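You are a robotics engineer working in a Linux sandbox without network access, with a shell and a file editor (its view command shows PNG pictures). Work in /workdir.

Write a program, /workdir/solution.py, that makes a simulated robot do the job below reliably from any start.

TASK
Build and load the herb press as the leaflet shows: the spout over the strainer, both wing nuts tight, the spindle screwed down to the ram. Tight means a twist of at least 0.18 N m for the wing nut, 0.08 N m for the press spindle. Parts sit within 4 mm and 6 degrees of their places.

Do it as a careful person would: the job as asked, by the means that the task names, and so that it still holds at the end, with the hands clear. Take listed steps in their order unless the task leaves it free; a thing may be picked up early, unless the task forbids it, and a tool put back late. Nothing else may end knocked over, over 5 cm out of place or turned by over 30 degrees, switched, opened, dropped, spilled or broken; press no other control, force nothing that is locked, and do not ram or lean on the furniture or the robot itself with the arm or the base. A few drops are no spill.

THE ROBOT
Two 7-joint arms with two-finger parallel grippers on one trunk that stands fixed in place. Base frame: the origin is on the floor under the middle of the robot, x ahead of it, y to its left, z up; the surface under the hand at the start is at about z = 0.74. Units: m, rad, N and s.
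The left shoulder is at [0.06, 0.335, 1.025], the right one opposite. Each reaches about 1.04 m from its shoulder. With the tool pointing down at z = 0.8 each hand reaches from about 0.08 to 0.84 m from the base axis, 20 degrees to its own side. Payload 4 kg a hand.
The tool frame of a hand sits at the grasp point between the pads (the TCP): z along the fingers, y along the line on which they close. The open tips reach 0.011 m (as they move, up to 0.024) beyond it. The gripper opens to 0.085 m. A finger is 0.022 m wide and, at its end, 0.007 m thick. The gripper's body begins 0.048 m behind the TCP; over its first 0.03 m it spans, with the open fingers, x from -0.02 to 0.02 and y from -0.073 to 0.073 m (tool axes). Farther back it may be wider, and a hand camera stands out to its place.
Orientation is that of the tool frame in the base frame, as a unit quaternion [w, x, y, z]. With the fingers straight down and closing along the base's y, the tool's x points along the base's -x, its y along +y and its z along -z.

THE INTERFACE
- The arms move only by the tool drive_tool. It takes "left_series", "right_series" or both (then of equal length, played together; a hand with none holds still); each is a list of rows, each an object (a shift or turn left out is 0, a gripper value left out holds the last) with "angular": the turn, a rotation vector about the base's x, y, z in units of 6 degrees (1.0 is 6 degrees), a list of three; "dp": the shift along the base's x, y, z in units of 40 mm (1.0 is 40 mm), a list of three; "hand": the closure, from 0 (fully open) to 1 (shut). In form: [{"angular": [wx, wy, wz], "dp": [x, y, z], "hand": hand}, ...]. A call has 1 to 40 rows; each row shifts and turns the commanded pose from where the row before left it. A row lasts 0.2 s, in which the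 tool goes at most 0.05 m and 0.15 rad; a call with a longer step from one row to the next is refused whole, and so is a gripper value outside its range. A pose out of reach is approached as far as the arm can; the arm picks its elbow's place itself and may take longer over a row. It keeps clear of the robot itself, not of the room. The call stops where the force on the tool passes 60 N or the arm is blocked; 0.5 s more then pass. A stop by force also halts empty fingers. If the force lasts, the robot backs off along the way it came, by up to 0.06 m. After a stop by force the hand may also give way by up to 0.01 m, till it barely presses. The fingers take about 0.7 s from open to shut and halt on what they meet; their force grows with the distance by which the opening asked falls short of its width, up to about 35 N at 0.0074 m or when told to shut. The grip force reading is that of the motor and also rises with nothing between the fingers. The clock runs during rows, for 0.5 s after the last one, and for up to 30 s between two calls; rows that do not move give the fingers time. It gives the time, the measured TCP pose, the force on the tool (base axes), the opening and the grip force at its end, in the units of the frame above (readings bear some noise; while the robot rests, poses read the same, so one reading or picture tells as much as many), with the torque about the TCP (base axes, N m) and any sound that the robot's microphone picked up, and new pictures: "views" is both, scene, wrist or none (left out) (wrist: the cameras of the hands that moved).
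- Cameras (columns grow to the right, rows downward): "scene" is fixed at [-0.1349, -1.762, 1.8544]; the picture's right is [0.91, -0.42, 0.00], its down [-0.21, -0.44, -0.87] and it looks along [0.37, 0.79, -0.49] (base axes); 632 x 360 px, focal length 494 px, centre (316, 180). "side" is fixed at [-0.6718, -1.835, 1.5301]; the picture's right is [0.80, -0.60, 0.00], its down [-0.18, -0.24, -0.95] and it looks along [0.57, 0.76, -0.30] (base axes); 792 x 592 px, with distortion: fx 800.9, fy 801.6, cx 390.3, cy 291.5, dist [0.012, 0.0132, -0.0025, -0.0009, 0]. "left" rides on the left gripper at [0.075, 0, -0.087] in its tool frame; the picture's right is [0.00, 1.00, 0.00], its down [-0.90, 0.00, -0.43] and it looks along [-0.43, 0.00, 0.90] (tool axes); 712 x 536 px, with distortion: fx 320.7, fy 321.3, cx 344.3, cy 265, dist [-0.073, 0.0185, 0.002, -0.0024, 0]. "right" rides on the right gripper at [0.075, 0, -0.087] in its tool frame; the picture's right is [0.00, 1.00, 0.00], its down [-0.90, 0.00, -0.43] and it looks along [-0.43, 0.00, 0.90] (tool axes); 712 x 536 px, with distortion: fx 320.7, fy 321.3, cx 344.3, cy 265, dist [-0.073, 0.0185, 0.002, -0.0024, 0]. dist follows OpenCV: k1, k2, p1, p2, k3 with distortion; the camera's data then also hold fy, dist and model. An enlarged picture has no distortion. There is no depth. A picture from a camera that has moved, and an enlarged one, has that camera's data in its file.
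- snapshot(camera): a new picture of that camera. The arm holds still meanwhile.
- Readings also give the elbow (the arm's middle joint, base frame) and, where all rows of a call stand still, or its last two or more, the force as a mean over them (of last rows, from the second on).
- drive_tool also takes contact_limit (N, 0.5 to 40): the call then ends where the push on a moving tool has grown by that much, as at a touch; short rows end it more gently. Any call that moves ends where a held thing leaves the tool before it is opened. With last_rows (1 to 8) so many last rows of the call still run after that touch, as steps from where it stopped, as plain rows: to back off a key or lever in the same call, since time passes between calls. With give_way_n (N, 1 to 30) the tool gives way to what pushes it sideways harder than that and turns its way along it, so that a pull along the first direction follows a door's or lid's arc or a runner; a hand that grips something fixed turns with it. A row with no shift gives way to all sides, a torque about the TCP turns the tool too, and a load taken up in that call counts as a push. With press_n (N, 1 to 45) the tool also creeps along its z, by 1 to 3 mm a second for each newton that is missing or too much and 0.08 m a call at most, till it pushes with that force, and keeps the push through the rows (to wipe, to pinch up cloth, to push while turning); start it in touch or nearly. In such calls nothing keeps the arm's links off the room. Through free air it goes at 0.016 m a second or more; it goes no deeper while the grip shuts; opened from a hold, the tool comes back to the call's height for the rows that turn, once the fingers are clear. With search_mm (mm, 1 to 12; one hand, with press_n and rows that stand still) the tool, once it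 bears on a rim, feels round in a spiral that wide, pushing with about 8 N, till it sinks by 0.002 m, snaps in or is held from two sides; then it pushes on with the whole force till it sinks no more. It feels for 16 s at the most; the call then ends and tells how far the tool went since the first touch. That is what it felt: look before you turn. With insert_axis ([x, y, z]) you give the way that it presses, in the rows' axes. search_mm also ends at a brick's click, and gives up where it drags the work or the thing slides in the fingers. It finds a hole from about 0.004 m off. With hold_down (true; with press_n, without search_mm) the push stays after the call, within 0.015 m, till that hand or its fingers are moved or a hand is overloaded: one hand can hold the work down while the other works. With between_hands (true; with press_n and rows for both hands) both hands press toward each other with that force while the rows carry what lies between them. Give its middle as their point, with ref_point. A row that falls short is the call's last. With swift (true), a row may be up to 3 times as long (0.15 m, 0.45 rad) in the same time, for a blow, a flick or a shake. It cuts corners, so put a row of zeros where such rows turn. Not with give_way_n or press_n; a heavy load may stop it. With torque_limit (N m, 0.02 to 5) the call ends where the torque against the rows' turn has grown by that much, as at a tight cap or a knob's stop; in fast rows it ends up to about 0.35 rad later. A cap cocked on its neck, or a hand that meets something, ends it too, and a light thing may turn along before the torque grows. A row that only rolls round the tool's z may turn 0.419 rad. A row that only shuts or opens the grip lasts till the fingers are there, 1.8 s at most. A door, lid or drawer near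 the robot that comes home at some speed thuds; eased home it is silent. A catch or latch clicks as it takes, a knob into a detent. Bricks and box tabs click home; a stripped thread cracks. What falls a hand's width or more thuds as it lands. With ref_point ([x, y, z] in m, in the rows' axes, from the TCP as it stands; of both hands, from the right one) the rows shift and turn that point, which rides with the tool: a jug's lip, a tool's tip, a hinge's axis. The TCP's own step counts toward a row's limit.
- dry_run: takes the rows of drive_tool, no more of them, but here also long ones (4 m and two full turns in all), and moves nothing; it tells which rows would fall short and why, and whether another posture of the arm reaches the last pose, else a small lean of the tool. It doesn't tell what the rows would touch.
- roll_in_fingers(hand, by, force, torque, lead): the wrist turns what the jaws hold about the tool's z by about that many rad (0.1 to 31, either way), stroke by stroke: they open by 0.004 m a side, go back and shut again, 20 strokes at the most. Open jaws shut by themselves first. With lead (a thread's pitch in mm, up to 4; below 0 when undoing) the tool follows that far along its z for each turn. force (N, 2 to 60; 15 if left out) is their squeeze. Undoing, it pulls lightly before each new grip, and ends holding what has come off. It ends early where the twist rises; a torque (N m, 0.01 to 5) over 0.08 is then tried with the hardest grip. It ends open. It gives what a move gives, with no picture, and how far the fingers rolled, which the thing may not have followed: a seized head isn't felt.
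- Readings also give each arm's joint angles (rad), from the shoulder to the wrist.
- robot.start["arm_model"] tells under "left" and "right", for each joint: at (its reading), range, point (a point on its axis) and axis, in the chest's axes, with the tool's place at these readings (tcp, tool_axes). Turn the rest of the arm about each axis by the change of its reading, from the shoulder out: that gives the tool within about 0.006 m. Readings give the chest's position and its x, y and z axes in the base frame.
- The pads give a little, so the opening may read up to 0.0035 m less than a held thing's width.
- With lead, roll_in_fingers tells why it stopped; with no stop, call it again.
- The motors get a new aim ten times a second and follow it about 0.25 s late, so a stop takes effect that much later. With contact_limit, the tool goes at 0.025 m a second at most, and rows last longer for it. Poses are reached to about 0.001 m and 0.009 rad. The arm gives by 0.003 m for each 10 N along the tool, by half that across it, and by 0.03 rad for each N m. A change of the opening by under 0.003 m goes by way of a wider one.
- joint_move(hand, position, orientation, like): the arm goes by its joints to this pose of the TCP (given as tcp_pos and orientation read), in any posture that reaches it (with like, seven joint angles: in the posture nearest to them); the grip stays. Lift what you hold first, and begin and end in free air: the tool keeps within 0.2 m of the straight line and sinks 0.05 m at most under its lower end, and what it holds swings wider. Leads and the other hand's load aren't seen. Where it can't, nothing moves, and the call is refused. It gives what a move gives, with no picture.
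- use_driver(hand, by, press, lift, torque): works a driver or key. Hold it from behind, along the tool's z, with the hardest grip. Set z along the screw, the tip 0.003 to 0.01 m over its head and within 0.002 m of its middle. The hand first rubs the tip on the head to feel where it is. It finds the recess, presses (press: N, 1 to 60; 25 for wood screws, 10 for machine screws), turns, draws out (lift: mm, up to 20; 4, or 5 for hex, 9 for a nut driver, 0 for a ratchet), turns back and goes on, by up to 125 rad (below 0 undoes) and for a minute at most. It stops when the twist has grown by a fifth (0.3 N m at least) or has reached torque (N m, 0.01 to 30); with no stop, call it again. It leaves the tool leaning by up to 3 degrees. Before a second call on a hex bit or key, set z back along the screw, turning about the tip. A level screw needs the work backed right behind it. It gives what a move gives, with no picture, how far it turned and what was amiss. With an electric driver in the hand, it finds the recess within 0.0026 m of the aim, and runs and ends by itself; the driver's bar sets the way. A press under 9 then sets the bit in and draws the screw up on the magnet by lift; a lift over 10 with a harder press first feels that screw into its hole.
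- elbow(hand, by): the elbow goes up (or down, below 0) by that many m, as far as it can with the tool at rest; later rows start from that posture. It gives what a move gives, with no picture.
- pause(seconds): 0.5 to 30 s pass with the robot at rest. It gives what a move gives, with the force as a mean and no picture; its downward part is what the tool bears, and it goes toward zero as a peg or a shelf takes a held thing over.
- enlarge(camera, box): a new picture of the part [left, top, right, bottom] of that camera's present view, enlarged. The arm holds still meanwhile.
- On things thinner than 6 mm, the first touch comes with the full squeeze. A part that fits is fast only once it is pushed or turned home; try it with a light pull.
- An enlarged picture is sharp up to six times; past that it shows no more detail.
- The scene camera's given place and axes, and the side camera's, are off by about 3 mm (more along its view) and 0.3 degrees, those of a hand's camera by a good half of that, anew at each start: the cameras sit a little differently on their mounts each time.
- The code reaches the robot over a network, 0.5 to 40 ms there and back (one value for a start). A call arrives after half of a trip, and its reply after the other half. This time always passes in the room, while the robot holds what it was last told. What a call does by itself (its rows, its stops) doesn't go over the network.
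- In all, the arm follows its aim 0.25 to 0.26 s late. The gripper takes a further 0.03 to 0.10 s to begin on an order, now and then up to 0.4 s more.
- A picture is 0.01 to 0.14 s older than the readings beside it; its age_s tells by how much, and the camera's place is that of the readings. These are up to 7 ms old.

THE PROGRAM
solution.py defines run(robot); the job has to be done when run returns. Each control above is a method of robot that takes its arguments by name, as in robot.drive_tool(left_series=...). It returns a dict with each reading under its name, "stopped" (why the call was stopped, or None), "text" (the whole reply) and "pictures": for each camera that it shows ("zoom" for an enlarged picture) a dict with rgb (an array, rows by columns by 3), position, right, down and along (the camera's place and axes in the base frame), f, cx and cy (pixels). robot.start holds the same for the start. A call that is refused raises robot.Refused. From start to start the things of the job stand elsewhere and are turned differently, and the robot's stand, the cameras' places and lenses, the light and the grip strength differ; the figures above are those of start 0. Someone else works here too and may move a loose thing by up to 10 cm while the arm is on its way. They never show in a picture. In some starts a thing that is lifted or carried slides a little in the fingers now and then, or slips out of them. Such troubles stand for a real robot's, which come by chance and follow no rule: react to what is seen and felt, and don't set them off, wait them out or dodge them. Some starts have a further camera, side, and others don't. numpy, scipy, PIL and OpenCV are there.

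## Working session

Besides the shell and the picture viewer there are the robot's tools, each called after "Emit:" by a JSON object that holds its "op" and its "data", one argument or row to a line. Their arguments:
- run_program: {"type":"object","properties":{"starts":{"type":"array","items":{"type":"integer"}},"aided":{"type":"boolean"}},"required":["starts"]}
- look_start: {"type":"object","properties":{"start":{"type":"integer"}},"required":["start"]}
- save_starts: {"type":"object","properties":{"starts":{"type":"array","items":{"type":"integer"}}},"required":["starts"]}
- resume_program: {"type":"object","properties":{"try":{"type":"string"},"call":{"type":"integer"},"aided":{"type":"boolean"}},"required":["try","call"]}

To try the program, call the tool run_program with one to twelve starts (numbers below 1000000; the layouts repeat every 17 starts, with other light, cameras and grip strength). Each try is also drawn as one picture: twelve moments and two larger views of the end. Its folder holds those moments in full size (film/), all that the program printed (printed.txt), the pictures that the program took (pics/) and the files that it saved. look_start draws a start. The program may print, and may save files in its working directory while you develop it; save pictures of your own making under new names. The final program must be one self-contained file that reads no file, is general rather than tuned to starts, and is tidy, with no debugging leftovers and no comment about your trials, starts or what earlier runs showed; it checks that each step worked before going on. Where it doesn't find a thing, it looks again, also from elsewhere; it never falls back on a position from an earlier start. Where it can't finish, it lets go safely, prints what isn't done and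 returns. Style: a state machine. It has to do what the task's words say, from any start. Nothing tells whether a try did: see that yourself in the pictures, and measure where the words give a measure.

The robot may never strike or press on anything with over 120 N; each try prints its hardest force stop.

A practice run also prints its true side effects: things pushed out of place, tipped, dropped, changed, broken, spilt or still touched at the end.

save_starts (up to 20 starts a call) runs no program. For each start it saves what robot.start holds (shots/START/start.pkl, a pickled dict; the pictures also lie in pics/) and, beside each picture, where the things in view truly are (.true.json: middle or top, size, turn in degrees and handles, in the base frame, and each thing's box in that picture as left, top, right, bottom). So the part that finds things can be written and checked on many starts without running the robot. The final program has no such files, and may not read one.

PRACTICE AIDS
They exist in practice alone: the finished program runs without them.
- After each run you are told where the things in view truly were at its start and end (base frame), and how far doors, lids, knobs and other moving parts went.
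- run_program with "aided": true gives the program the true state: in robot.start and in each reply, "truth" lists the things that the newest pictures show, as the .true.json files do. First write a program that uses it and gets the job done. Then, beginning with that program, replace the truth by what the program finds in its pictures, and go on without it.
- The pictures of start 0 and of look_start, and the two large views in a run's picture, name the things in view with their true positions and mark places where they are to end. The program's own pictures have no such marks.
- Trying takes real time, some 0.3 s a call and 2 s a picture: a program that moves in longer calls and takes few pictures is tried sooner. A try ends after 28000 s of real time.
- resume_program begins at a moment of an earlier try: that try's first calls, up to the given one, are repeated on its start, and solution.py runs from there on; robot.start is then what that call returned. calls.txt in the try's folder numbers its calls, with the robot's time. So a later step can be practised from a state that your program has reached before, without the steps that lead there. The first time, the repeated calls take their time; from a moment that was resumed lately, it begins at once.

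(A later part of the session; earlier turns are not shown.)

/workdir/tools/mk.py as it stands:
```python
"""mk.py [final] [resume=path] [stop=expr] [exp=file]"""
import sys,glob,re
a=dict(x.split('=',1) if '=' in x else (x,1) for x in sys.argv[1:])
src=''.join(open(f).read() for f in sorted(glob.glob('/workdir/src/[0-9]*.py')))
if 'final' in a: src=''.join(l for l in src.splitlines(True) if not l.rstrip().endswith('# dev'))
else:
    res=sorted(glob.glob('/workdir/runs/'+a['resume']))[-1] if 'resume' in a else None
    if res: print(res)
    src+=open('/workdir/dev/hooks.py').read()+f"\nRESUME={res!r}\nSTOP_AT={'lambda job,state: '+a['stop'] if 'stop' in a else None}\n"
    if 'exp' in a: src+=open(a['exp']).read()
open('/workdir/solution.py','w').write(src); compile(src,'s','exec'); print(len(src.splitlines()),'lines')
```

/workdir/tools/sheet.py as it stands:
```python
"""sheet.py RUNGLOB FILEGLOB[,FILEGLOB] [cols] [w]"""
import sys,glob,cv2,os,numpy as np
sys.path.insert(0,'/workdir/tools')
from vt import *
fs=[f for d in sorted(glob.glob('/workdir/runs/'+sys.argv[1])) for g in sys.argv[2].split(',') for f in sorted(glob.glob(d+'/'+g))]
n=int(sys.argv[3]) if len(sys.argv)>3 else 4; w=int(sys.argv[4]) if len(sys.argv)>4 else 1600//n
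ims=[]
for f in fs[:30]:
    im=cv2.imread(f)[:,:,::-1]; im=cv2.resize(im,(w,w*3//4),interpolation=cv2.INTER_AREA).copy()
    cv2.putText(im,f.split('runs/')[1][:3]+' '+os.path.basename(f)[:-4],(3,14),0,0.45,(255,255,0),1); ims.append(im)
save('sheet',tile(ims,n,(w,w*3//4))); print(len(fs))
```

```bash
cd /workdir && ls runs/017_start11 | head -30; head -12 runs/017_start11/log.txt | cut -c1-300; echo; diff <(cut -c1-150 runs/015_start11/calls.txt | head -380) <(cut -c1-150 runs/017_start11/calls.txt | head -380) | head -20; sed -n '1,3p;376,382p' runs/015_start11/calls.txt | cut -c1-200;  sed -n '1,3p;376,382p' runs/017_start11/calls.txt | cut -c1-200
```

```text
a0.png
a1.png
a10.png
a12.png
a14.png
a16.png
a18.png
a2.png
a20.png
a4.png
a6.png
a8.png
c379_CHOOSE.pkl
c380_APPROACH.pkl
c381_RECOVER.pkl
c383_FIND.pkl
c401_CHOOSE.pkl
c401_FIND.pkl
c401_RECOVER.pkl
c415_CHOOSE.pkl
c415_FIND.pkl
c415_RECOVER.pkl
c429_CHOOSE.pkl
c429_FIND.pkl
c429_RECOVER.pkl
c443_CHOOSE.pkl
c443_FIND.pkl
c443_RECOVER.pkl
c457_CHOOSE.pkl
c457_FIND.pkl
## CHOOSE wing nut call 379 real 731 cpu 1
plan right cost 0.185 grip 0 0.0515 direct True open 0.0655 yaw -60 lean 0.268
      . 380 709 l 6  [0.4113 0.5304 1.0614] yaw 110 gap 57.3 F [-0.50 0.20 -0.60] M [0.00 -0.03 -0.04] q [-1.16 0.35 -0.89 1.52 0.27 1.40 1.48]
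## APPROACH spindle call 380 real 733 cpu 2
      . 381 714 r 17  [0.5912 -0.2964 0.9234] yaw -6 gap 75.1 F [0.20 5.70 0.00] M [0.07 -0.01 0.01] q [0.69 1.13 1.66 1.46 -1.23 1.73 -2.44] stops so far: 1, the hardest at 71 N stopped in row 15 (right hand): the force on the tool passed its limit at 71 N (the readings are from after the stop); th
>> approach: the right arm was stopped: stopped in row 15 (right hand): the force on the tool passed its limit at 71 N (the readings are from after the stop); the commanded pose is now the measured one
## RECOVER spindle call 381 real 752 cpu 2
      . 382 715 r 1  [0.5918 -0.2926 0.9237] yaw -6 gap 67.5 F [0.90 7.40 1.50] M [0.09 -0.01 0.01] q [0.70 1.13 1.66 1.46 -1.23 1.73 -2.45] stops so far: 1, the hardest at 71 N
      . 383 716 r 5  [0.5930 -0.2969 0.9837] yaw -6 gap 66.0 F [-0.10 0.10 -0.20] M [-0.02 0.00 -0.03] q [0.68 1.02 1.65 1.34 -1.12 1.77 -2.53] stops so far: 1, the hardest at 71 N
## FIND spindle call 383 real 756 cpu 2
      . 384 725 r 43  [0.6112 -0.3241 1.0184] yaw -79 gap 85.2 F [0.50 0.70 0.20] M [-0.01 -0.01 -0.03] q [0.34 0.65 0.66 1.12 -0.38 1.49 2.01] stops so far: 1, the hardest at 71 N
      . 385 726 r 43  [0.6112 -0.3239 1.0179] yaw -79 gap 85.2 F [0.30 0.10 -0.10] M [0.00 -0.04 0.01] q [0.34 0.65 0.66 1.12 -0.38 1.49 2.01] stops so far: 1, the hardest at 71 N

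78,79c78,79
< 78 166.7 s drive_tool
< 79 166.7 s enlarge
---
> 78 166.8 s drive_tool
> 79 166.8 s enlarge
90,124c90,124
< 90 183.8 s drive_tool
< 91 184.7 s drive_tool
< 92 186.2 s drive_tool
< 93 186.2 s enlarge
< 94 191.8 s drive_tool
< 95 191.8 s enlarge
< 96 191.8 s enlarge
< 97 194.0 s drive_tool
< 98 194.0 s enlarge
< 99 197.0 s drive_tool
< 100 197.9 s drive_tool
< 101 203.8 s drive_tool
< 102 203.8 s enlarge
1 2.6 s drive_tool
2 2.6 s enlarge
3 2.6 s enlarge
376 688.2 s drive_tool
377 689.1 s drive_tool
378 690.6 s drive_tool
379 690.6 s enlarge
380 695.5 s drive_tool
381 695.5 s enlarge
382 695.6 s enlarge
1 2.6 s drive_tool
2 2.6 s enlarge
3 2.6 s enlarge
376 705.2 s drive_tool
377 706.1 s drive_tool
378 706.8 s drive_tool
379 706.8 s enlarge
380 709.2 s drive_tool
381 714.1 s drive_tool
382 715.0 s drive_tool
```

```bash
cd /workdir && rm -rf runs/017_start11/*.png runs/017_start11/*.pkl runs/017_start11/pics; python tools/mk.py; df -h /workdir | tail -1; du -sh runs
```

```text
1883 lines
/dev/vda        252G  2.4G   79G   3% /
710M	runs
```

Emit:
{"op": "run_program", "data": {
  "starts": [19,20],
  "aided": true
}}

```text
start 19: the program ran to its end; ended at 883 s after 434 calls; force stops 0; side effects: none; picture: runs/018_start19/film.png
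truly, at the start (base frame, m): press frame middle [0.566, 0.053, 0.833], turned 143.0 degrees; oil cup middle [0.349, -0.002, 0.755], turned 174.0 degrees; brass strainer middle [0.36, 0.161, 0.749], turned -47.0 degrees; drip pan middle [0.489, 0.303, 0.757], turned -53.0 degrees; drain disc middle [0.414, 0.531, 0.745], turned -105.0 degrees; herb bag middle [0.388, 0.435, 0.757], turned -17.0 degrees; stave basket middle [0.366, -0.085, 0.767], turned 147.0 degrees; press ram middle [0.582, -0.203, 0.766], turned -121.0 degrees; press beam middle [0.459, -0.432, 0.75], turned -176.0 degrees; brass collar middle [0.37, 0.055, 0.744], turned -12.0 degrees; brass collar middle [0.689, -0.123, 0.744], turned -124.0 degrees; wing nut middle [0.423, -0.239, 0.755], turned 159.0 degrees; wing nut middle [0.31, -0.259, 0.75], turned 85.0 degrees; press spindle middle [0.47, -0.324, 0.784], turned 88.0 degrees; cream parts tray middle [0.495, -0.265, 0.76], turned -90.0 degrees; teal parts tray middle [0.493, 0.346, 0.746], turned -88.0 degrees
truly, at the end (base frame, m): press frame middle [0.566, 0.053, 0.833], turned 143.0 degrees; oil cup middle [0.597, 0.097, 0.767], turned 137.0 degrees; brass strainer middle [0.598, 0.096, 0.783], turned -55.0 degrees; drip pan middle [0.556, 0.04, 0.81], turned 146.0 degrees; drain disc middle [0.549, 0.029, 0.813], turned -127.0 degrees; herb bag middle [0.55, 0.028, 0.831], turned -83.0 degrees; stave basket middle [0.55, 0.028, 0.835], turned -160.0 degrees; press ram middle [0.55, 0.027, 0.865], turned -128.0 degrees; press beam middle [0.549, 0.03, 0.903], turned 144.0 degrees; brass collar middle [0.613, -0.018, 0.913], turned 25.0 degrees; brass collar middle [0.484, 0.077, 0.913], turned -132.0 degrees; wing nut middle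 [0.485, 0.078, 0.928], turned -2.0 degrees; wing nut middle [0.613, -0.018, 0.928], turned -109.0 degrees; press spindle middle [0.549, 0.03, 0.926], turned -172.0 degrees; teal parts tray middle [0.493, 0.346, 0.746], turned -88.0 degrees; green face cloth middle [0.68, -0.475, 0.771]
the oil cup is in place
the strainer is in place
carry: the left arm was stopped: stopped in row 8 (left hand): the held thing left the tool; the commanded pose is now the measured one
the drip pan is in place
the drain disc is in place
the herb bag is in place
the stave basket is in place
the ram is in place
the beam is in place
carry: the right arm was stopped: stopped in row 13 (right hand): the held thing left the tool; the commanded pose is now the measured one
the collar is in place
the collar is in place
the wing nut is in place
the wing nut is in place
the spindle is in place
The press is built and loaded.

start 20: the program ran to its end; ended at 892 s after 445 calls; force stops 0; side effects: none; picture: runs/018_start20/film.png
truly, at the start (base frame, m): press frame middle [0.638, -0.112, 0.833], turned 112.0 degrees; oil cup middle [0.441, 0.214, 0.76], turned 131.0 degrees; brass strainer middle [0.416, 0.036, 0.749], turned 149.0 degrees; drip pan middle [0.625, 0.273, 0.757], turned -118.0 degrees; drain disc middle [0.521, 0.145, 0.75], turned -81.0 degrees; herb bag middle [0.481, 0.303, 0.757], turned 35.0 degrees; stave basket middle [0.733, -0.383, 0.767], turned 6.0 degrees; press ram middle [0.635, -0.381, 0.766], turned -119.0 degrees; press beam middle [0.514, -0.603, 0.757], turned -42.0 degrees; brass collar middle [0.387, -0.149, 0.744], turned 75.0 degrees; brass collar middle [0.456, -0.073, 0.744], turned 9.0 degrees; wing nut middle [0.394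, -0.46, 0.756], turned -3.0 degrees; wing nut middle [0.47, -0.352, 0.755], turned 92.0 degrees; press spindle middle [0.444, -0.248, 0.779], turned -133.0 degrees; cream parts tray middle [0.522, -0.433, 0.76], turned -88.0 degrees; teal parts tray middle [0.544, 0.224, 0.746], turned -90.0 degrees
truly, at the end (base frame, m): press frame middle [0.638, -0.112, 0.833], turned 112.0 degrees; oil cup middle [0.69, -0.09, 0.767], turned 168.0 degrees; brass strainer middle [0.69, -0.091, 0.783], turned 96.0 degrees; drip pan middle [0.625, -0.118, 0.81], turned 110.0 degrees; drain disc middle [0.612, -0.122, 0.813], turned -89.0 degrees; herb bag middle [0.613, -0.123, 0.831], turned 78.0 degrees; stave basket middle [0.612, -0.122, 0.835], turned 41.0 degrees; press ram middle [0.611, -0.121, 0.865], turned -112.0 degrees; press beam middle [0.613, -0.122, 0.903], turned -68.0 degrees; brass collar middle [0.583, -0.048, 0.913], turned 82.0 degrees; brass collar middle [0.643, -0.197, 0.913], turned 16.0 degrees; wing nut middle [0.642, -0.196, 0.928], turned 110.0 degrees; wing nut middle [0.583, -0.048, 0.928], turned -165.0 degrees; press spindle middle [0.613, -0.122, 0.926], turned 112.0 degrees; cream parts tray middle [0.523, -0.431, 0.76], turned -88.0 degrees; green face cloth middle [0.73, -0.625, 0.771]
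the oil cup is in place
the strainer is in place
grasp: the fingers did not close on the drip pan as expected
grasp: the fingers did not close on the drip pan as expected
the drip pan is in place
the drain disc is in place
the herb bag is in place
the stave basket is in place
the ram is in place
the beam is in place
the collar is in place
the collar is in place
the wing nut is in place
the wing nut is in place
the spindle is in place
The press is built and loaded.
```

View /workdir/runs/018_start19/film.png

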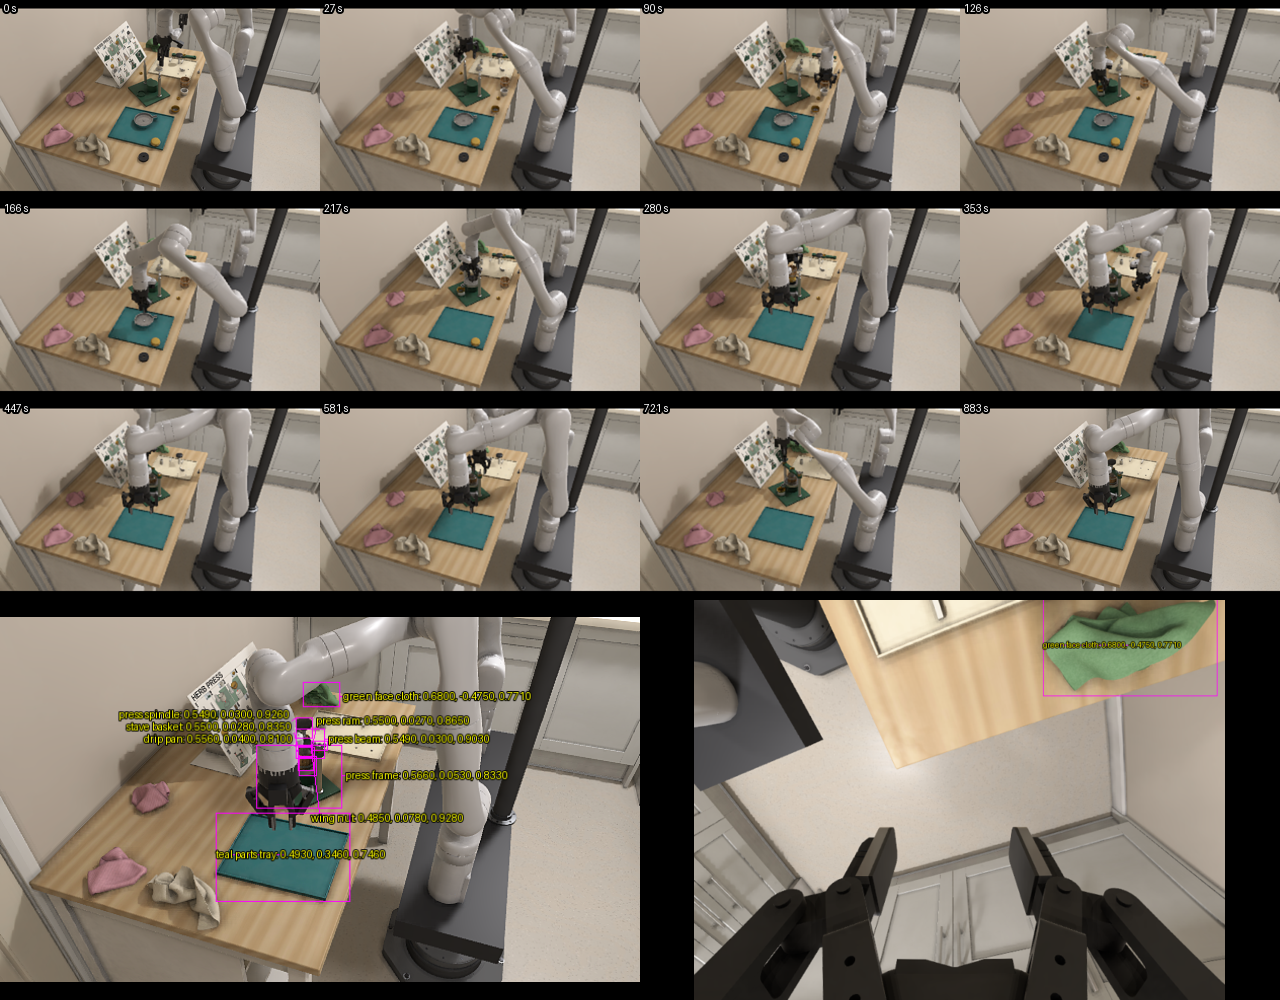

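```bash
cd /workdir; L=runs/018_start19/log.txt; grep -n -B6 -A22 '>> carry' $L | cut -c1-230 | sed 's/ q \[.*\] / /' | head -70
```

```text
126-      . 67 142 l 8 {'contact_limit': 4} [0.5001 0.3123 0.7806] yaw 67 gap 21.6 F [-0.40 0.00 0.60] M [0.01 -0.01 0.00] q [-0.37 0.79 -0.63 1.85 0.69 0.73 1.32]
127-      . 68 143 l 1  [0.5001 0.3123 0.7807] yaw 67 gap 8.2 F [0.00 0.00 0.00] M [0.00 0.02 0.01] q [-0.37 0.79 -0.63 1.85 0.69 0.73 1.32]
128-## CARRY drip pan call 68 real 219 cpu 41
129-aim 0.455
130-carry True [0.5488 0.0301 0.7979] tool yaw -96.9
131-      . 69 147 l 39  [0.4995 0.3103 0.9763] yaw 69 gap 0.0 F [0.10 -0.10 0.50] M [0.08 -0.04 -0.01] stopped in row 8 (left hand): the held thing left the tool; the commanded pose is now
132:>> carry: the left arm was stopped: stopped in row 8 (left hand): the held thing left the tool; the commanded pose is now the measured one
133-## RECOVER drip pan call 69 real 225 cpu 43
134-      . 70 148 l 5  [0.4989 0.3097 1.0365] yaw 70 gap 0.0 F [0.00 0.20 0.60] M [-0.03 -0.05 -0.01] q [-0.52 0.45 -0.86 1.47 0.34 1.37 1.57]
135-## FIND drip pan call 70 real 227 cpu 43
136-      . 71 151 l 6  [0.5000 0.3111 1.0196] yaw 77 gap 85.4 F [0.30 0.10 -0.10] M [-0.01 -0.01 -0.02] q [-0.49 0.46 -0.81 1.51 0.34 1.32 1.44]
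137-      . 73 157 l 28  [0.5005 0.3126 1.0198] yaw -111 gap 85.4 F [0.00 -0.50 0.00] M [-0.02 -0.01 0.01] q [-0.07 0.35 -0.14 1.52 0.05 1.28 -1.28]
138-found drip pan 0.701 [0.4966 0.3129 0.7459] -52 2
139-## CHOOSE  call 74 real 236 cpu 44
140-plan left cost 0.382 grip 0 0.0074 direct True open 0.0214 yaw 68 lean 1.91
141-## APPROACH drip pan call 74 real 236 cpu 44
142-      . 75 166 l 29  [0.4986 0.3131 0.8554] yaw 68 gap 21.2 F [0.60 0.70 -0.60] M [-0.05 -0.01 -0.02] q [-0.49 0.72 -0.83 1.76 0.61 0.98 1.36]
143-sight drip pan 0.593 [-0.13 -0.52 -0.61]
144-   resting [-0.12 0.14 0.23] 1.61   0.776 0.652
145-   at [0.4967 0.3126 0.7450] yaw -53.0 tilt 0 views 3 0.578
146-      true [-0.27 0.25 -0.00] yaw -52 tilt 0 foot 0.745 
147-plan left cost 0.451 grip 0 0.0074 direct True open 0.0214 yaw 67 lean 0
148-## GRASP drip pan call 77 real 245 cpu 45
149-      . 78 168 l 6  [0.4948 0.3118 0.8043] yaw 67 gap 21.2 F [-0.90 -0.20 0.20] M [-0.01 0.01 0.01] q [-0.45 0.78 -0.75 1.85 0.72 0.81 1.29]
150-sight drip pan 0.6 [-0.07 -0.53 0.03]
151-   resting [0.05 0.09 0.00] 0.343   0.748 0.755
152-   at [0.4966 0.3123 0.7450] yaw -53.2 tilt 0 views 4 0.564
153-      true [-0.20 0.45 -0.00] yaw -52 tilt 0 foot 0.745 
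154-      . 80 170 l 3  [0.4974 0.3128 0.8035] yaw 67 gap 21.2 F [0.30 1.00 0.70] M [-0.01 0.04 -0.01] q [-0.45 0.78 -0.75 1.84 0.72 0.81 1.29]
--
401-      . 188 360 r 6 {'contact_limit': 4} [0.3706 0.0550 0.7654] yaw 150 gap 37.3 F [0.50 0.20 -0.70] M [0.04 -0.01 -0.02] q [0.68 0.83 -0.34 1.67 0.38 0.72 -1.73]
402-      . 189 361 r 1  [0.3706 0.0549 0.7654] yaw 150 gap 23.0 F [-0.20 -0.80 -0.70] M [0.00 0.01 0.00] q [0.68 0.83 -0.34 1.67 0.38 0.72 -1.73]
403-## CARRY collar call 189 real 651 cpu 83
404-aim 1.81
405-carry True [0.6129 -0.0184 0.9089] tool yaw 143
406-      . 190 365 r 16  [0.5475 -0.0013 0.9601] yaw 145 gap 13.0 F [1.00 -1.80 -0.70] M [0.19 0.12 0.01] heard: thud stopped in row 13 (right hand): the held thing left the tool; the comm
407:>> carry: the right arm was stopped: stopped in row 13 (right hand): the held thing left the tool; the commanded pose is now the measured one
408-## RECOVER collar call 190 real 659 cpu 84
409-      . 191 366 r 5  [0.5450 0.0013 1.0210] yaw 145 gap 13.0 F [-0.10 0.20 0.00] M [0.04 -0.01 0.00] q [0.45 0.74 -0.37 0.89 0.24 1.55 -1.34]
410-## FIND collar call 191 real 662 cpu 84
411-      . 192 373 r 29  [0.3700 0.0543 1.0194] yaw -29 gap 85.1 F [-0.80 -0.50 0.20] M [-0.01 -0.03 -0.02] q [0.31 0.72 -1.17 1.31 0.66 1.51 1.23]
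412-      . 194 379 r 28  [0.3695 0.0541 1.0205] yaw 159 gap 85.1 F [-0.40 0.30 0.20] M [-0.02 0.01 -0.01] q [0.62 0.50 -0.45 1.33 0.22 1.36 -1.43]
413-found collar 0.644 [0.4046 0.0470 0.7397] 0 3
414-## CHOOSE  call 195 real 683 cpu 85
415-plan right cost 2.54 grip 0 0.023 direct True open 0.037 yaw 150 lean 1.92
416-## APPROACH collar call 195 real 688 cpu 90
417-      . 196 391 r 17  [0.6861 -0.1236 0.8307] yaw 150 gap 37.6 F [-0.10 -0.30 -0.20] M [0.02 0.02 0.03] q [0.22 1.04 -0.30 0.90 0.30 1.22 -1.00]
418-sight collar 0.556 [0.3153 -0.4386 0.8083]
419-   resting [0.06 -0.02 -0.14] 1.08   0.601 0.59
420-   at [0.6888 -0.1233 0.7400] yaw -0.0 tilt 0 views 11 0.549
421-      true [0.22 0.29 -0.40] yaw -124 tilt 0 foot 0.74 
422-plan right cost 1.96 grip 0 0.023 direct True open 0.037 yaw 150 lean 0
423-## GRASP collar call 198 real 706 cpu 93
424-      . 199 395 r 8  [0.6902 -0.1223 0.7853] yaw 150 gap 37.6 F [-1.30 0.20 0.00] M [0.00 0.01 0.00] q [0.21 1.12 -0.30 0.87 0.29 1.19 -0.98]
425-sight collar 0.531 [0.30 -0.27 0.02]
426-   resting [-0.06 0.00 -0.33] 0.131   0.58 0.615
427-   at [0.6889 -0.1234 0.7400] yaw -0.0 tilt 0 views 12 0.508
428-      true [0.14 0.36 -0.40] yaw -124 tilt 0 foot 0.74 
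429-      . 201 397 r 6 {'contact_limit': 4} [0.6900 -0.1226 0.7670] yaw 150 gap 37.6 F [-0.60 0.40 0.00] M [0.04 -0.02 0.00] q [0.21 1.14 -0.29 0.88 0.29 1.15 -0.98]
```

```bash
cd /workdir && L=runs/018_start20/log.txt; sed -n '/APPROACH drip pan/,/ALIGN drip pan/p' $L | cut -c1-200 | sed 's/ M \[.*\] */ /' | grep -v resting | head -70; sed -n 112,127p runs/018_start19/log.txt | cut -c1-150
```

```text
## APPROACH drip pan call 66 real 228 cpu 43
      . 67 150 l 26  [0.6366 0.2661 0.8501] yaw -88 gap 21.7 F [-0.60 -1.00 0.60] 
sight drip pan 0.574 [-0.91 0.26 0.01]
   at [0.6368 0.2671 0.7450] yaw -117.3 tilt 0 views 6 0.514
      true [-0.21 -0.05 -0.00] yaw -118 tilt 0 foot 0.745 
plan left cost 1.68 grip 0.852 0.0074 direct True open 0.0214 yaw -87.3 lean 12
## GRASP drip pan call 69 real 235 cpu 45
      . 70 153 l 6  [0.6380 0.2637 0.8081] yaw -87 gap 21.7 F [-0.10 -0.30 0.60] 
sight drip pan 0.558 [-0.29 0.22 -0.32]
   at [0.6365 0.2673 0.7450] yaw -116.7 tilt 0 views 7 0.538
      true [0.09 -0.10 -0.00] yaw -118 tilt 0 foot 0.745 
      . 72 155 l 3  [0.6365 0.2638 0.8082] yaw -87 gap 21.7 F [-0.20 0.50 -0.30] 
      . 73 157 l 8 {'contact_limit': 4} [0.6358 0.2630 0.7810] yaw -87 gap 21.7 F [0.30 -1.00 1.60] 
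      . 74 158 l 1  [0.6363 0.2625 0.7847] yaw -86 gap 0.1 F [-0.60 -0.30 6.80] 
>> grasp: the fingers did not close on the drip pan as expected
## RECOVER drip pan call 74 real 243 cpu 46
      . 75 160 l 1  [0.6358 0.2627 0.7847] yaw -86 gap 22.0 F [0.10 0.50 0.30] 
      . 76 161 l 5  [0.6371 0.2664 0.8399] yaw -86 gap 22.0 F [0.30 0.30 -0.60] 
## FIND drip pan call 76 real 246 cpu 46
      . 77 168 l 31  [0.6357 0.2633 1.0208] yaw 73 gap 85.2 F [-0.70 0.00 -0.10] 
      . 78 170 l 3  [0.6374 0.2683 1.0203] yaw 73 gap 85.2 F [0.00 -0.20 0.90] 
      . 80 176 l 28  [0.6378 0.2682 1.0204] yaw -115 gap 85.2 F [0.70 0.90 0.20] 
found drip pan 0.705 [0.6359 0.2673 0.7455] -118 2
## CHOOSE  call 81 real 260 cpu 47
plan left cost 1.65 grip 0.852 0.0074 direct True open 0.0214 yaw -88.5 lean 12.3
## APPROACH drip pan call 81 real 260 cpu 47
      . 82 180 l 9  [0.6363 0.2634 0.8561] yaw -88 gap 21.6 F [-0.90 0.50 0.10] 
sight drip pan 0.57 [0.11 0.16 -0.83]
   at [0.6360 0.2676 0.7450] yaw -116.9 tilt 0 views 3 0.567
      true [-0.42 -0.46 0.00] yaw -118 tilt 0 foot 0.745 
plan left cost 1.68 grip 0.852 0.0074 direct True open 0.0214 yaw -86.9 lean 12
## GRASP drip pan call 84 real 268 cpu 48
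      . 85 183 l 6  [0.6362 0.2645 0.8048] yaw -87 gap 21.6 F [0.30 0.90 -0.90] 
sight drip pan 0.564 [0.06 -0.11 -0.07]
   at [0.6360 0.2676 0.7450] yaw -116.6 tilt 0 views 4 0.553
      true [-0.38 -0.37 0.00] yaw -118 tilt 0 foot 0.745 
      . 87 185 l 7 {'contact_limit': 4} [0.6357 0.2661 0.7822] yaw -87 gap 21.6 F [0.20 -0.50 -0.20] 
      . 88 187 l 1  [0.6371 0.2648 0.7855] yaw -87 gap 0.0 F [-0.30 -0.10 1.70] stopped in row 1 (left hand): the held thing left the tool;
>> grasp: the fingers did not close on the drip pan as expected
## RECOVER drip pan call 88 real 277 cpu 49
      . 89 188 l 1  [0.6370 0.2648 0.7853] yaw -87 gap 22.1 F [-0.10 0.50 0.00] 
      . 90 189 l 5  [0.6389 0.2636 0.8454] yaw -87 gap 22.1 F [0.10 -1.00 -0.10] 
## FIND drip pan call 90 real 281 cpu 49
      . 91 197 l 31  [0.6338 0.2676 1.0207] yaw 73 gap 85.0 F [-0.20 -0.60 -0.70] 
      . 93 203 l 28  [0.6367 0.2679 1.0208] yaw -115 gap 85.0 F [-0.60 -0.40 -0.40] 
found drip pan 0.705 [0.6366 0.2668 0.7460] -119 2
## CHOOSE  call 94 real 303 cpu 50
plan left cost 1.65 grip 0.852 0.0074 direct True open 0.0214 yaw -88.5 lean 12.8
## APPROACH drip pan call 94 real 303 cpu 51
      . 95 208 l 9  [0.6376 0.2649 0.8581] yaw -89 gap 21.7 F [-0.40 0.90 -0.50] 
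sight drip pan 0.571 [0.13 -0.08 -1.26]
   at [0.6369 0.2669 0.7450] yaw -117.0 tilt 0 views 3 0.57
      true [-0.29 -0.76 0.00] yaw -119 tilt 0 foot 0.745 
plan left cost 1.68 grip 0.852 0.0074 direct True open 0.0214 yaw -87 lean 12
## GRASP drip pan call 97 real 317 cpu 52
      . 98 210 l 6  [0.6369 0.2637 0.8044] yaw -87 gap 21.7 F [0.00 -0.80 -0.50] 
sight drip pan 0.554 [-0.25 0.20 -0.31]
   at [0.6368 0.2670 0.7450] yaw -116.8 tilt 0 views 4 0.535
      true [-0.16 -0.83 0.00] yaw -119 tilt 0 foot 0.745 
      . 100 213 l 7 {'contact_limit': 4} [0.6364 0.2622 0.7807] yaw -87 gap 21.7 F [0.20 -0.60 1.20] 
      . 101 214 l 1  [0.6364 0.2622 0.7810] yaw -87 gap 8.1 F [-0.80 0.20 2.70] 
## CARRY drip pan call 101 real 330 cpu 53
aim 0.765
carry True [0.6122 -0.1231 0.7980] tool yaw 142
      . 102 223 l 31  [0.6077 -0.1219 0.8578] yaw 142 gap 7.6 F [0.90 -0.80 -1.60] 
## ALIGN drip pan call 102 real 348 cpu 55
plan left cost 0.451 grip 0 0.0074 direct True open 0.0214 yaw 66.6 lean 0.141
## APPROACH drip pan call 61 real 205 cpu 39
      . 62 136 l 10  [0.4985 0.3097 0.8539] yaw 66 gap 21.6 F [-0.50 -0.40 0.00] M [0.01 0.00 -0.03] q [-0.43 0.67 -0.73 1.79 0.56 0.90 1.43]
sight drip pan 0.599 [-0.24 -0.36 -0.13]
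   resting [-0.04 -0.02 0.10] 0.0866   0.724 0.705
   at [0.4998 0.3111 0.7450] yaw -52.9 tilt 0 views 5 0.491
      true [-0.45 -0.23 -0.00] yaw -53 tilt 0 foot 0.745 
plan left cost 0.449 grip 0 0.0074 direct True open 0.0214 yaw 67.1 lean 0
## GRASP drip pan call 64 real 211 cpu 40
      . 65 139 l 6  [0.5005 0.3113 0.8049] yaw 67 gap 21.6 F [-0.20 -0.20 0.30] M [0.01 -0.02 0.00] q [-0.40 0.75 -0.68 1.84 0.65 0.78 1.35]
sight drip pan 0.594 [-0.28 -0.49 0.04]
   resting [0.00 0.04 0.03] 0.0841   0.707 0.702
   at [0.4997 0.3109 0.7450] yaw -53.0 tilt 0 views 6 0.473
      true [-0.33 -0.09 -0.00] yaw -53 tilt 0 foot 0.745 
      . 67 142 l 8 {'contact_limit': 4} [0.5001 0.3123 0.7806] yaw 67 gap 21.6 F [-0.40 0.00 0.60] M [0.01 -0.01 0.00] q [-0.37 0.79 -0.63 1.85 0.69 0
      . 68 143 l 1  [0.5001 0.3123 0.7807] yaw 67 gap 8.2 F [0.00 0.00 0.00] M [0.00 0.02 0.01] q [-0.37 0.79 -0.63 1.85 0.69 0.73 1.32]
```

```bash
cd /workdir && for s in 19 20; do grep -v '^      \.' runs/018_start$s/log.txt | grep -A1 -E '^(load|## ALIGN)' | grep -v -E '^(--|frame)' | sed 's/call .*//; s/^      true/    T/; s/ foot.*//' | awk '/^##/{printf "\n%s %s: ",$3,$4; next} /^load/{printf "\n   %s",$0; next} {printf "%s",$0}' | cut -c1-190; done
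```

```text
oil cup: 
   load (0.42 0.44) ([-0.07 -0.12 -0.11] [-0.00 -0.47 -0.00]) ([-1.00 -0.48 0.54] [0.70 -1.51 -0.02])    T [-0.40 0.92 -0.45] yaw 137 tilt 1
   load (0.491 0.497) ([-0.07 -0.04 -0.02] [0.01 -0.26 0.00]) ([-0.82 -0.14 0.56] [0.23 -1.00 -0.02])    T [0.24 0.92 -0.04] yaw 137 tilt 0
strainer : 
   load (0.529 0.53) ([0.26 -0.15 0.09] [-0.04 -0.15 0.00]) ([0.21 -0.20 0.13] [0.12 -0.26 -0.00])    T [-0.11 0.27 0.01] yaw -55 tilt 0
   load (0.547 0.543) ([0.01 -0.02 -0.01] [0.00 -0.06 0.00]) ([-0.18 -0.06 0.14] [0.16 -0.35 -0.00])    T [-0.03 0.66 -0.19] yaw -55 tilt 0
drip pan: 
   load (0.742 0.744) ([0.30 -0.09 -0.11] [-0.07 -0.06 0.10]) ([0.36 -0.06 -0.17] [-0.51 0.01 -0.09])    T [-0.35 -0.28 0.10] yaw 145 tilt 0
   load (0.746 0.742) ([0.05 -0.03 -0.11] [-0.05 0.00 -0.09]) ([-0.02 0.02 -0.09] [-0.51 -0.08 -0.24])    T [-1.09 -0.12 -0.28] yaw 145 tilt 0
drain disc: 
   load (0.543 0.567) ([0.06 -0.12 -0.18] [-0.03 -0.10 -0.00]) ([0.27 -0.13 -0.53] [-0.26 0.11 0.01])    T [-1.08 -0.53 0.14] yaw -127 tilt 0
   load (0.468 0.373) ([-0.01 -0.10 -0.08] [-0.04 -0.01 0.00]) ([3.54 0.95 -4.69] [-1.31 3.34 0.05])    T [-1.02 -1.18 -0.36] yaw -127 tilt 0
herb bag: 
   load (0.462 0.471) ([0.22 -0.05 -0.17] [-0.00 -0.00 0.00]) ([-1.70 -0.14 1.13] [0.00 -0.00 -0.00])    T [-1.35 -0.85 -0.22] yaw -84 tilt 0
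   load (0.555 0.605) ([0.13 -0.00 -0.19] [0.00 -0.00 0.00]) ([0.75 -0.08 -1.24] [0.00 -0.00 -0.00])    T [-0.97 -0.81 0.46] yaw -84 tilt 0
stave basket: 
   load (0.36 0.388) ([0.16 -0.03 -0.11] [-0.02 -0.31 -0.00]) ([-0.87 0.54 0.45] [-0.55 -0.99 0.02])    T [0.75 0.44 0.19] yaw -160 tilt 0
   load (0.408 0.409) ([0.06 -0.02 -0.10] [-0.03 -0.07 0.00]) ([-0.66 0.25 0.28] [-0.35 -0.53 0.02])    T [0.38 0.17 0.60] yaw -160 tilt 0
ram : 
   load (0.547 0.55) ([0.12 -0.04 0.05] [0.01 -0.15 -0.00]) ([-0.01 -0.02 0.44] [-0.06 -0.06 0.00])    T [0.02 -0.06 -0.08] yaw -128 tilt 0
   load (0.577 0.612) ([0.01 -0.02 -0.00] [0.02 -0.12 -0.00]) ([-0.15 0.11 0.81] [-0.43 0.74 -0.05])    T [0.02 0.14 0.36] yaw -128 tilt 0
beam : 
   load (0.685 0.616) ([0.05 0.04 -0.26] [0.01 -0.04 0.10]) ([0.14 0.02 1.68] [0.42 0.80 0.02])    T [-0.25 0.45 -0.29] yaw 143 tilt 0
   load (0.695 0.626) ([0.02 -0.01 -0.10] [-0.00 -0.03 -0.01]) ([-0.07 -0.67 2.01] [0.72 0.64 0.40])    T [-0.60 0.36 0.37] yaw 143 tilt 0
collar : 
   load (0.584 0.648) ([0.96 0.03 0.42] [-0.00 0.01 -0.00]) ([-0.85 0.11 3.23] [-0.17 -0.50 -0.02])    T [-1.48 1.04 -1.08] yaw -128 tilt 0
   load (0.603 0.635) ([0.09 0.02 0.21] [-0.00 0.03 -0.00]) ([-2.04 0.01 3.08] [0.47 -0.59 0.02])    T [-1.15 1.52 -1.26] yaw -128 tilt 0
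collar : 
   load (0.564 0.562) ([0.27 0.06 0.03] [0.00 -0.18 0.00]) ([-0.76 -0.07 1.35] [1.17 -0.35 -0.03])    T [0.82 -0.36 -0.01] yaw 25 tilt 0
   load (0.566 0.571) ([0.02 0.01 -0.05] [-0.01 -0.11 -0.00]) ([-0.46 0.12 0.60] [-1.03 0.39 0.08])    T [-0.01 0.07 -0.00] yaw 25 tilt 0
wing nut: 
   load (0.326 0.303) ([-0.28 0.09 -0.16] [0.02 -0.06 -0.31]) ([-5.99 -0.00 6.17] [0.56 -4.88 -1.00])    T [0.09 -0.18 1.41] yaw -6 tilt 0
   load (0.336 0.372) ([-0.02 0.02 -0.04] [-0.01 -0.07 -0.12]) ([2.79 0.15 -3.34] [-0.78 1.00 -0.11])    T [0.3270 0.3631 0.8490] yaw -6 tilt 0
wing nut: 
   load (0.38 0.346) ([-0.25 -0.11 -0.11] [-0.02 -0.00 -0.07]) ([-1.04 -0.19 3.13] [0.38 4.78 -0.10])    T [-0.06 -0.28 0.60] yaw -111 tilt 1
   load (0.388 0.374) ([-0.07 -0.02 -0.01] [-0.00 0.03 0.06]) ([0.23 -0.09 2.01] [0.39 7.09 -0.02])    T [-0.19 0.42 1.07] yaw -112 tilt 1
spindle : 
   load (0.495 0.531) ([0.12 -0.07 0.15] [0.12 -0.09 -0.10]) ([-0.52 -0.22 0.65] [0.24 -0.35 -0.43])    T [0.84 0.42 0.67] yaw -171 tilt 1
   load (0.523 0.521) ([-0.01 -0.07 0.09] [0.06 0.02 -0.09]) ([-0.61 -0.20 0.58] [0.17 -0.21 -0.21])    T [0.7864 -0.1821 0.9274] yaw -171 tilt 1

oil cup: 
   load (0.479 0.467) ([-0.20 0.05 -0.32] [0.02 -0.35 -0.00]) ([-1.30 -0.27 0.51] [0.56 -1.71 -0.03])    T [-0.23 0.86 0.39] yaw 168 tilt 0
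   load (0.569 0.556) ([0.02 0.05 -0.13] [0.03 -0.25 -0.00]) ([-0.51 0.18 0.28] [-0.18 -0.94 -0.00])    T [-0.91 0.13 -0.41] yaw 168 tilt 0
strainer : 
   load (0.499 0.508) ([-0.18 0.14 -0.19] [0.07 -0.19 0.00]) ([-0.39 0.06 -0.04] [0.53 -0.53 -0.00])    T [-0.28 1.09 0.35] yaw 97 tilt 1
   load (0.517 0.518) ([0.03 -0.01 -0.04] [0.05 -0.11 0.00]) ([0.02 -0.18 -0.05] [0.79 -0.12 -0.00])    T [-0.59 0.73 -0.27] yaw 97 tilt 0
drip pan: 
   load (0.751 0.56) ([-0.15 0.06 0.25] [0.02 0.09 -0.21]) ([2.30 0.84 9.41] [-0.72 8.85 -2.68])    T [-1.09 -0.43 -0.43] yaw 111 tilt 0
   load (0.765 0.567) ([0.04 -0.02 0.06] [0.00 0.01 -0.06]) ([2.16 0.74 9.14] [-0.77 8.10 -2.66])    T [-1.00 0.32 -0.29] yaw 110 tilt 0
drain disc: 
   load (0.48 0.197) ([0.29 0.12 -0.02] [-0.00 0.14 0.00]) ([-1.84 0.07 3.06] [0.94 -9.89 -0.05])    T [-0.92 -0.15 -0.25] yaw -89 tilt 0
   load (0.442 0.378) ([-0.04 0.04 -0.11] [-0.02 -0.03 0.00]) ([7.15 0.25 -8.22] [-0.87 3.32 0.08])    T [-0.69 -0.74 -0.56] yaw -89 tilt 0
herb bag: 
   load (0.577 0.579) ([-0.31 -0.03 -0.03] [-0.00 0.00 -0.00]) ([-0.79 -0.03 0.73] [-0.00 0.00 -0.00])    T [-2.15 0.80 0.41] yaw 72 tilt 1
   load (0.586 0.568) ([0.04 0.01 -0.03] [0.00 -0.00 0.00]) ([-0.33 0.09 0.51] [-0.00 0.00 -0.00])    T [-1.46 1.11 0.48] yaw 72 tilt 1
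stave basket: 
   load (0.559 0.579) ([0.25 0.08 0.09] [0.08 0.10 0.00]) ([0.41 0.14 0.59] [0.04 0.65 -0.02])    T [0.34 -0.68 0.34] yaw 42 tilt 0
   load (0.593 0.42) ([0.17 -0.02 0.08] [0.05 0.15 0.00]) ([0.12 -0.15 1.62] [0.30 0.96 -0.00])    T [0.34 -0.60 0.29] yaw 42 tilt 0
ram : 
   load (0.48 0.528) ([0.39 0.17 -0.04] [0.04 -0.03 0.00]) ([0.4384 0.3718 1.2375] [-0.32 2.37 -0.03])    T [-0.64 0.04 0.47] yaw -112 tilt 1
   load (0.604 0.615) ([0.09 0.11 -0.11] [-0.00 0.06 -0.00]) ([0.19 0.34 0.97] [-0.59 2.30 -0.03])    T [0.3318 -0.3330 0.7366] yaw -112 tilt 0
beam : 
   load (0.651 0.63) ([-0.04 0.08 -0.09] [0.02 -0.04 -0.42]) ([-0.10 0.36 -0.50] [-0.71 -1.33 -0.57])    T [-0.52 1.21 -0.01] yaw -67 tilt 1
   load (0.638 0.658) ([-0.02 0.05 -0.09] [0.01 -0.09 -0.04]) ([-0.04 0.27 -0.46] [-0.66 -1.33 -0.15])    T [-0.60 1.23 -0.53] yaw -68 tilt 2
collar : 
   load (0.592 0.591) ([-0.13 0.17 -0.15] [0.02 -0.18 0.00]) ([-0.82 0.25 0.70] [-0.57 -0.86 -0.01])    T [-0.03 0.86 -0.38] yaw 16 tilt 0
   load (0.597 0.579) ([0.04 0.04 -0.07] [0.01 -0.13 -0.00]) ([-0.39 0.04 0.48] [0.10 -0.21 0.03])    T [-0.28 0.88 0.31] yaw 16 tilt 0
collar : 
   load (0.646 0.648) ([-0.20 0.18 -0.17] [0.03 -0.20 0.00]) ([-0.41 0.09 0.06] [1.03 -0.63 -0.04])    T [-1.05 1.08 -0.22] yaw 82 tilt 0
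   load (0.614 0.616) ([0.04 0.02 -0.07] [0.01 -0.18 0.00]) ([0.12 -0.07 -0.24] [0.73 -0.53 -0.00])    T [-0.56 0.42 0.29] yaw 82 tilt 0
wing nut: 
   load (0.379 0.377) ([-0.28 0.21 -0.15] [0.05 -0.07 -0.42]) ([-2.71 0.06 2.58] [0.64 -1.31 -1.35])    T [-0.33 -0.30 0.72] yaw -172 tilt 0
   load (0.396 0.395) ([-0.06 0.08 -0.06] [0.03 -0.09 -0.24]) ([0.68 -0.11 -0.81] [0.91 0.86 -0.17])    T [-0.61 0.05 0.90] yaw -172 tilt 0
wing nut: 
   load (0.406 0.39) ([-0.02 0.21 -0.04] [0.07 0.02 -0.15]) ([-14.48 0.60 12.25] [-0.35 -27.62 0.04])    T [-0.73 0.65 1.71] yaw 142 tilt 6
   load (0.411 0.419) ([0.02 0.04 -0.02] [0.01 -0.00 0.06]) ([-0.61 0.15 -0.28] [-0.27 -2.64 0.06])    T [-0.75 0.66 1.42] yaw 142 tilt 5
spindle : 
   load (0.346 0.286) ([-0.04 0.13 -0.05] [0.04 -0.13 0.07]) ([17.95 -0.55 -9.19] [-0.90 10.52 -3.07])    T [0.3941 -0.1575 0.9557] yaw 112 tilt 1
   load (0.364 0.377) ([-0.07 0.11 -0.04] [-0.04 -0.06 0.02]) ([5.65 0.61 -1.20] [-0.46 4.04 -2.29])    T [0.37 0.49 0.43] yaw 112 tilt 1
```

```bash
cd /workdir && python tools/sheet.py '018_start20' 'v07*pan.jpg,v10*pan.jpg' 3 640; ls dev; grep -l -i "rim" dev/*.py
```

```text
3
built.py
calib14.pkl
colours.pkl
e1.py
err14.pkl
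hooks.py
mini.py
p1.py
survey_run.py
t1.py
t10.py
t11.py
t12.py
t13.py
t14.py
t15.py
t16.py
t2.py
t20.py
t21.py
t22.py
t3.py
t4.py
t5.py
t6.py
t7.py
t8.py
t9.py
dev/e1.py
dev/hooks.py
dev/p1.py
```

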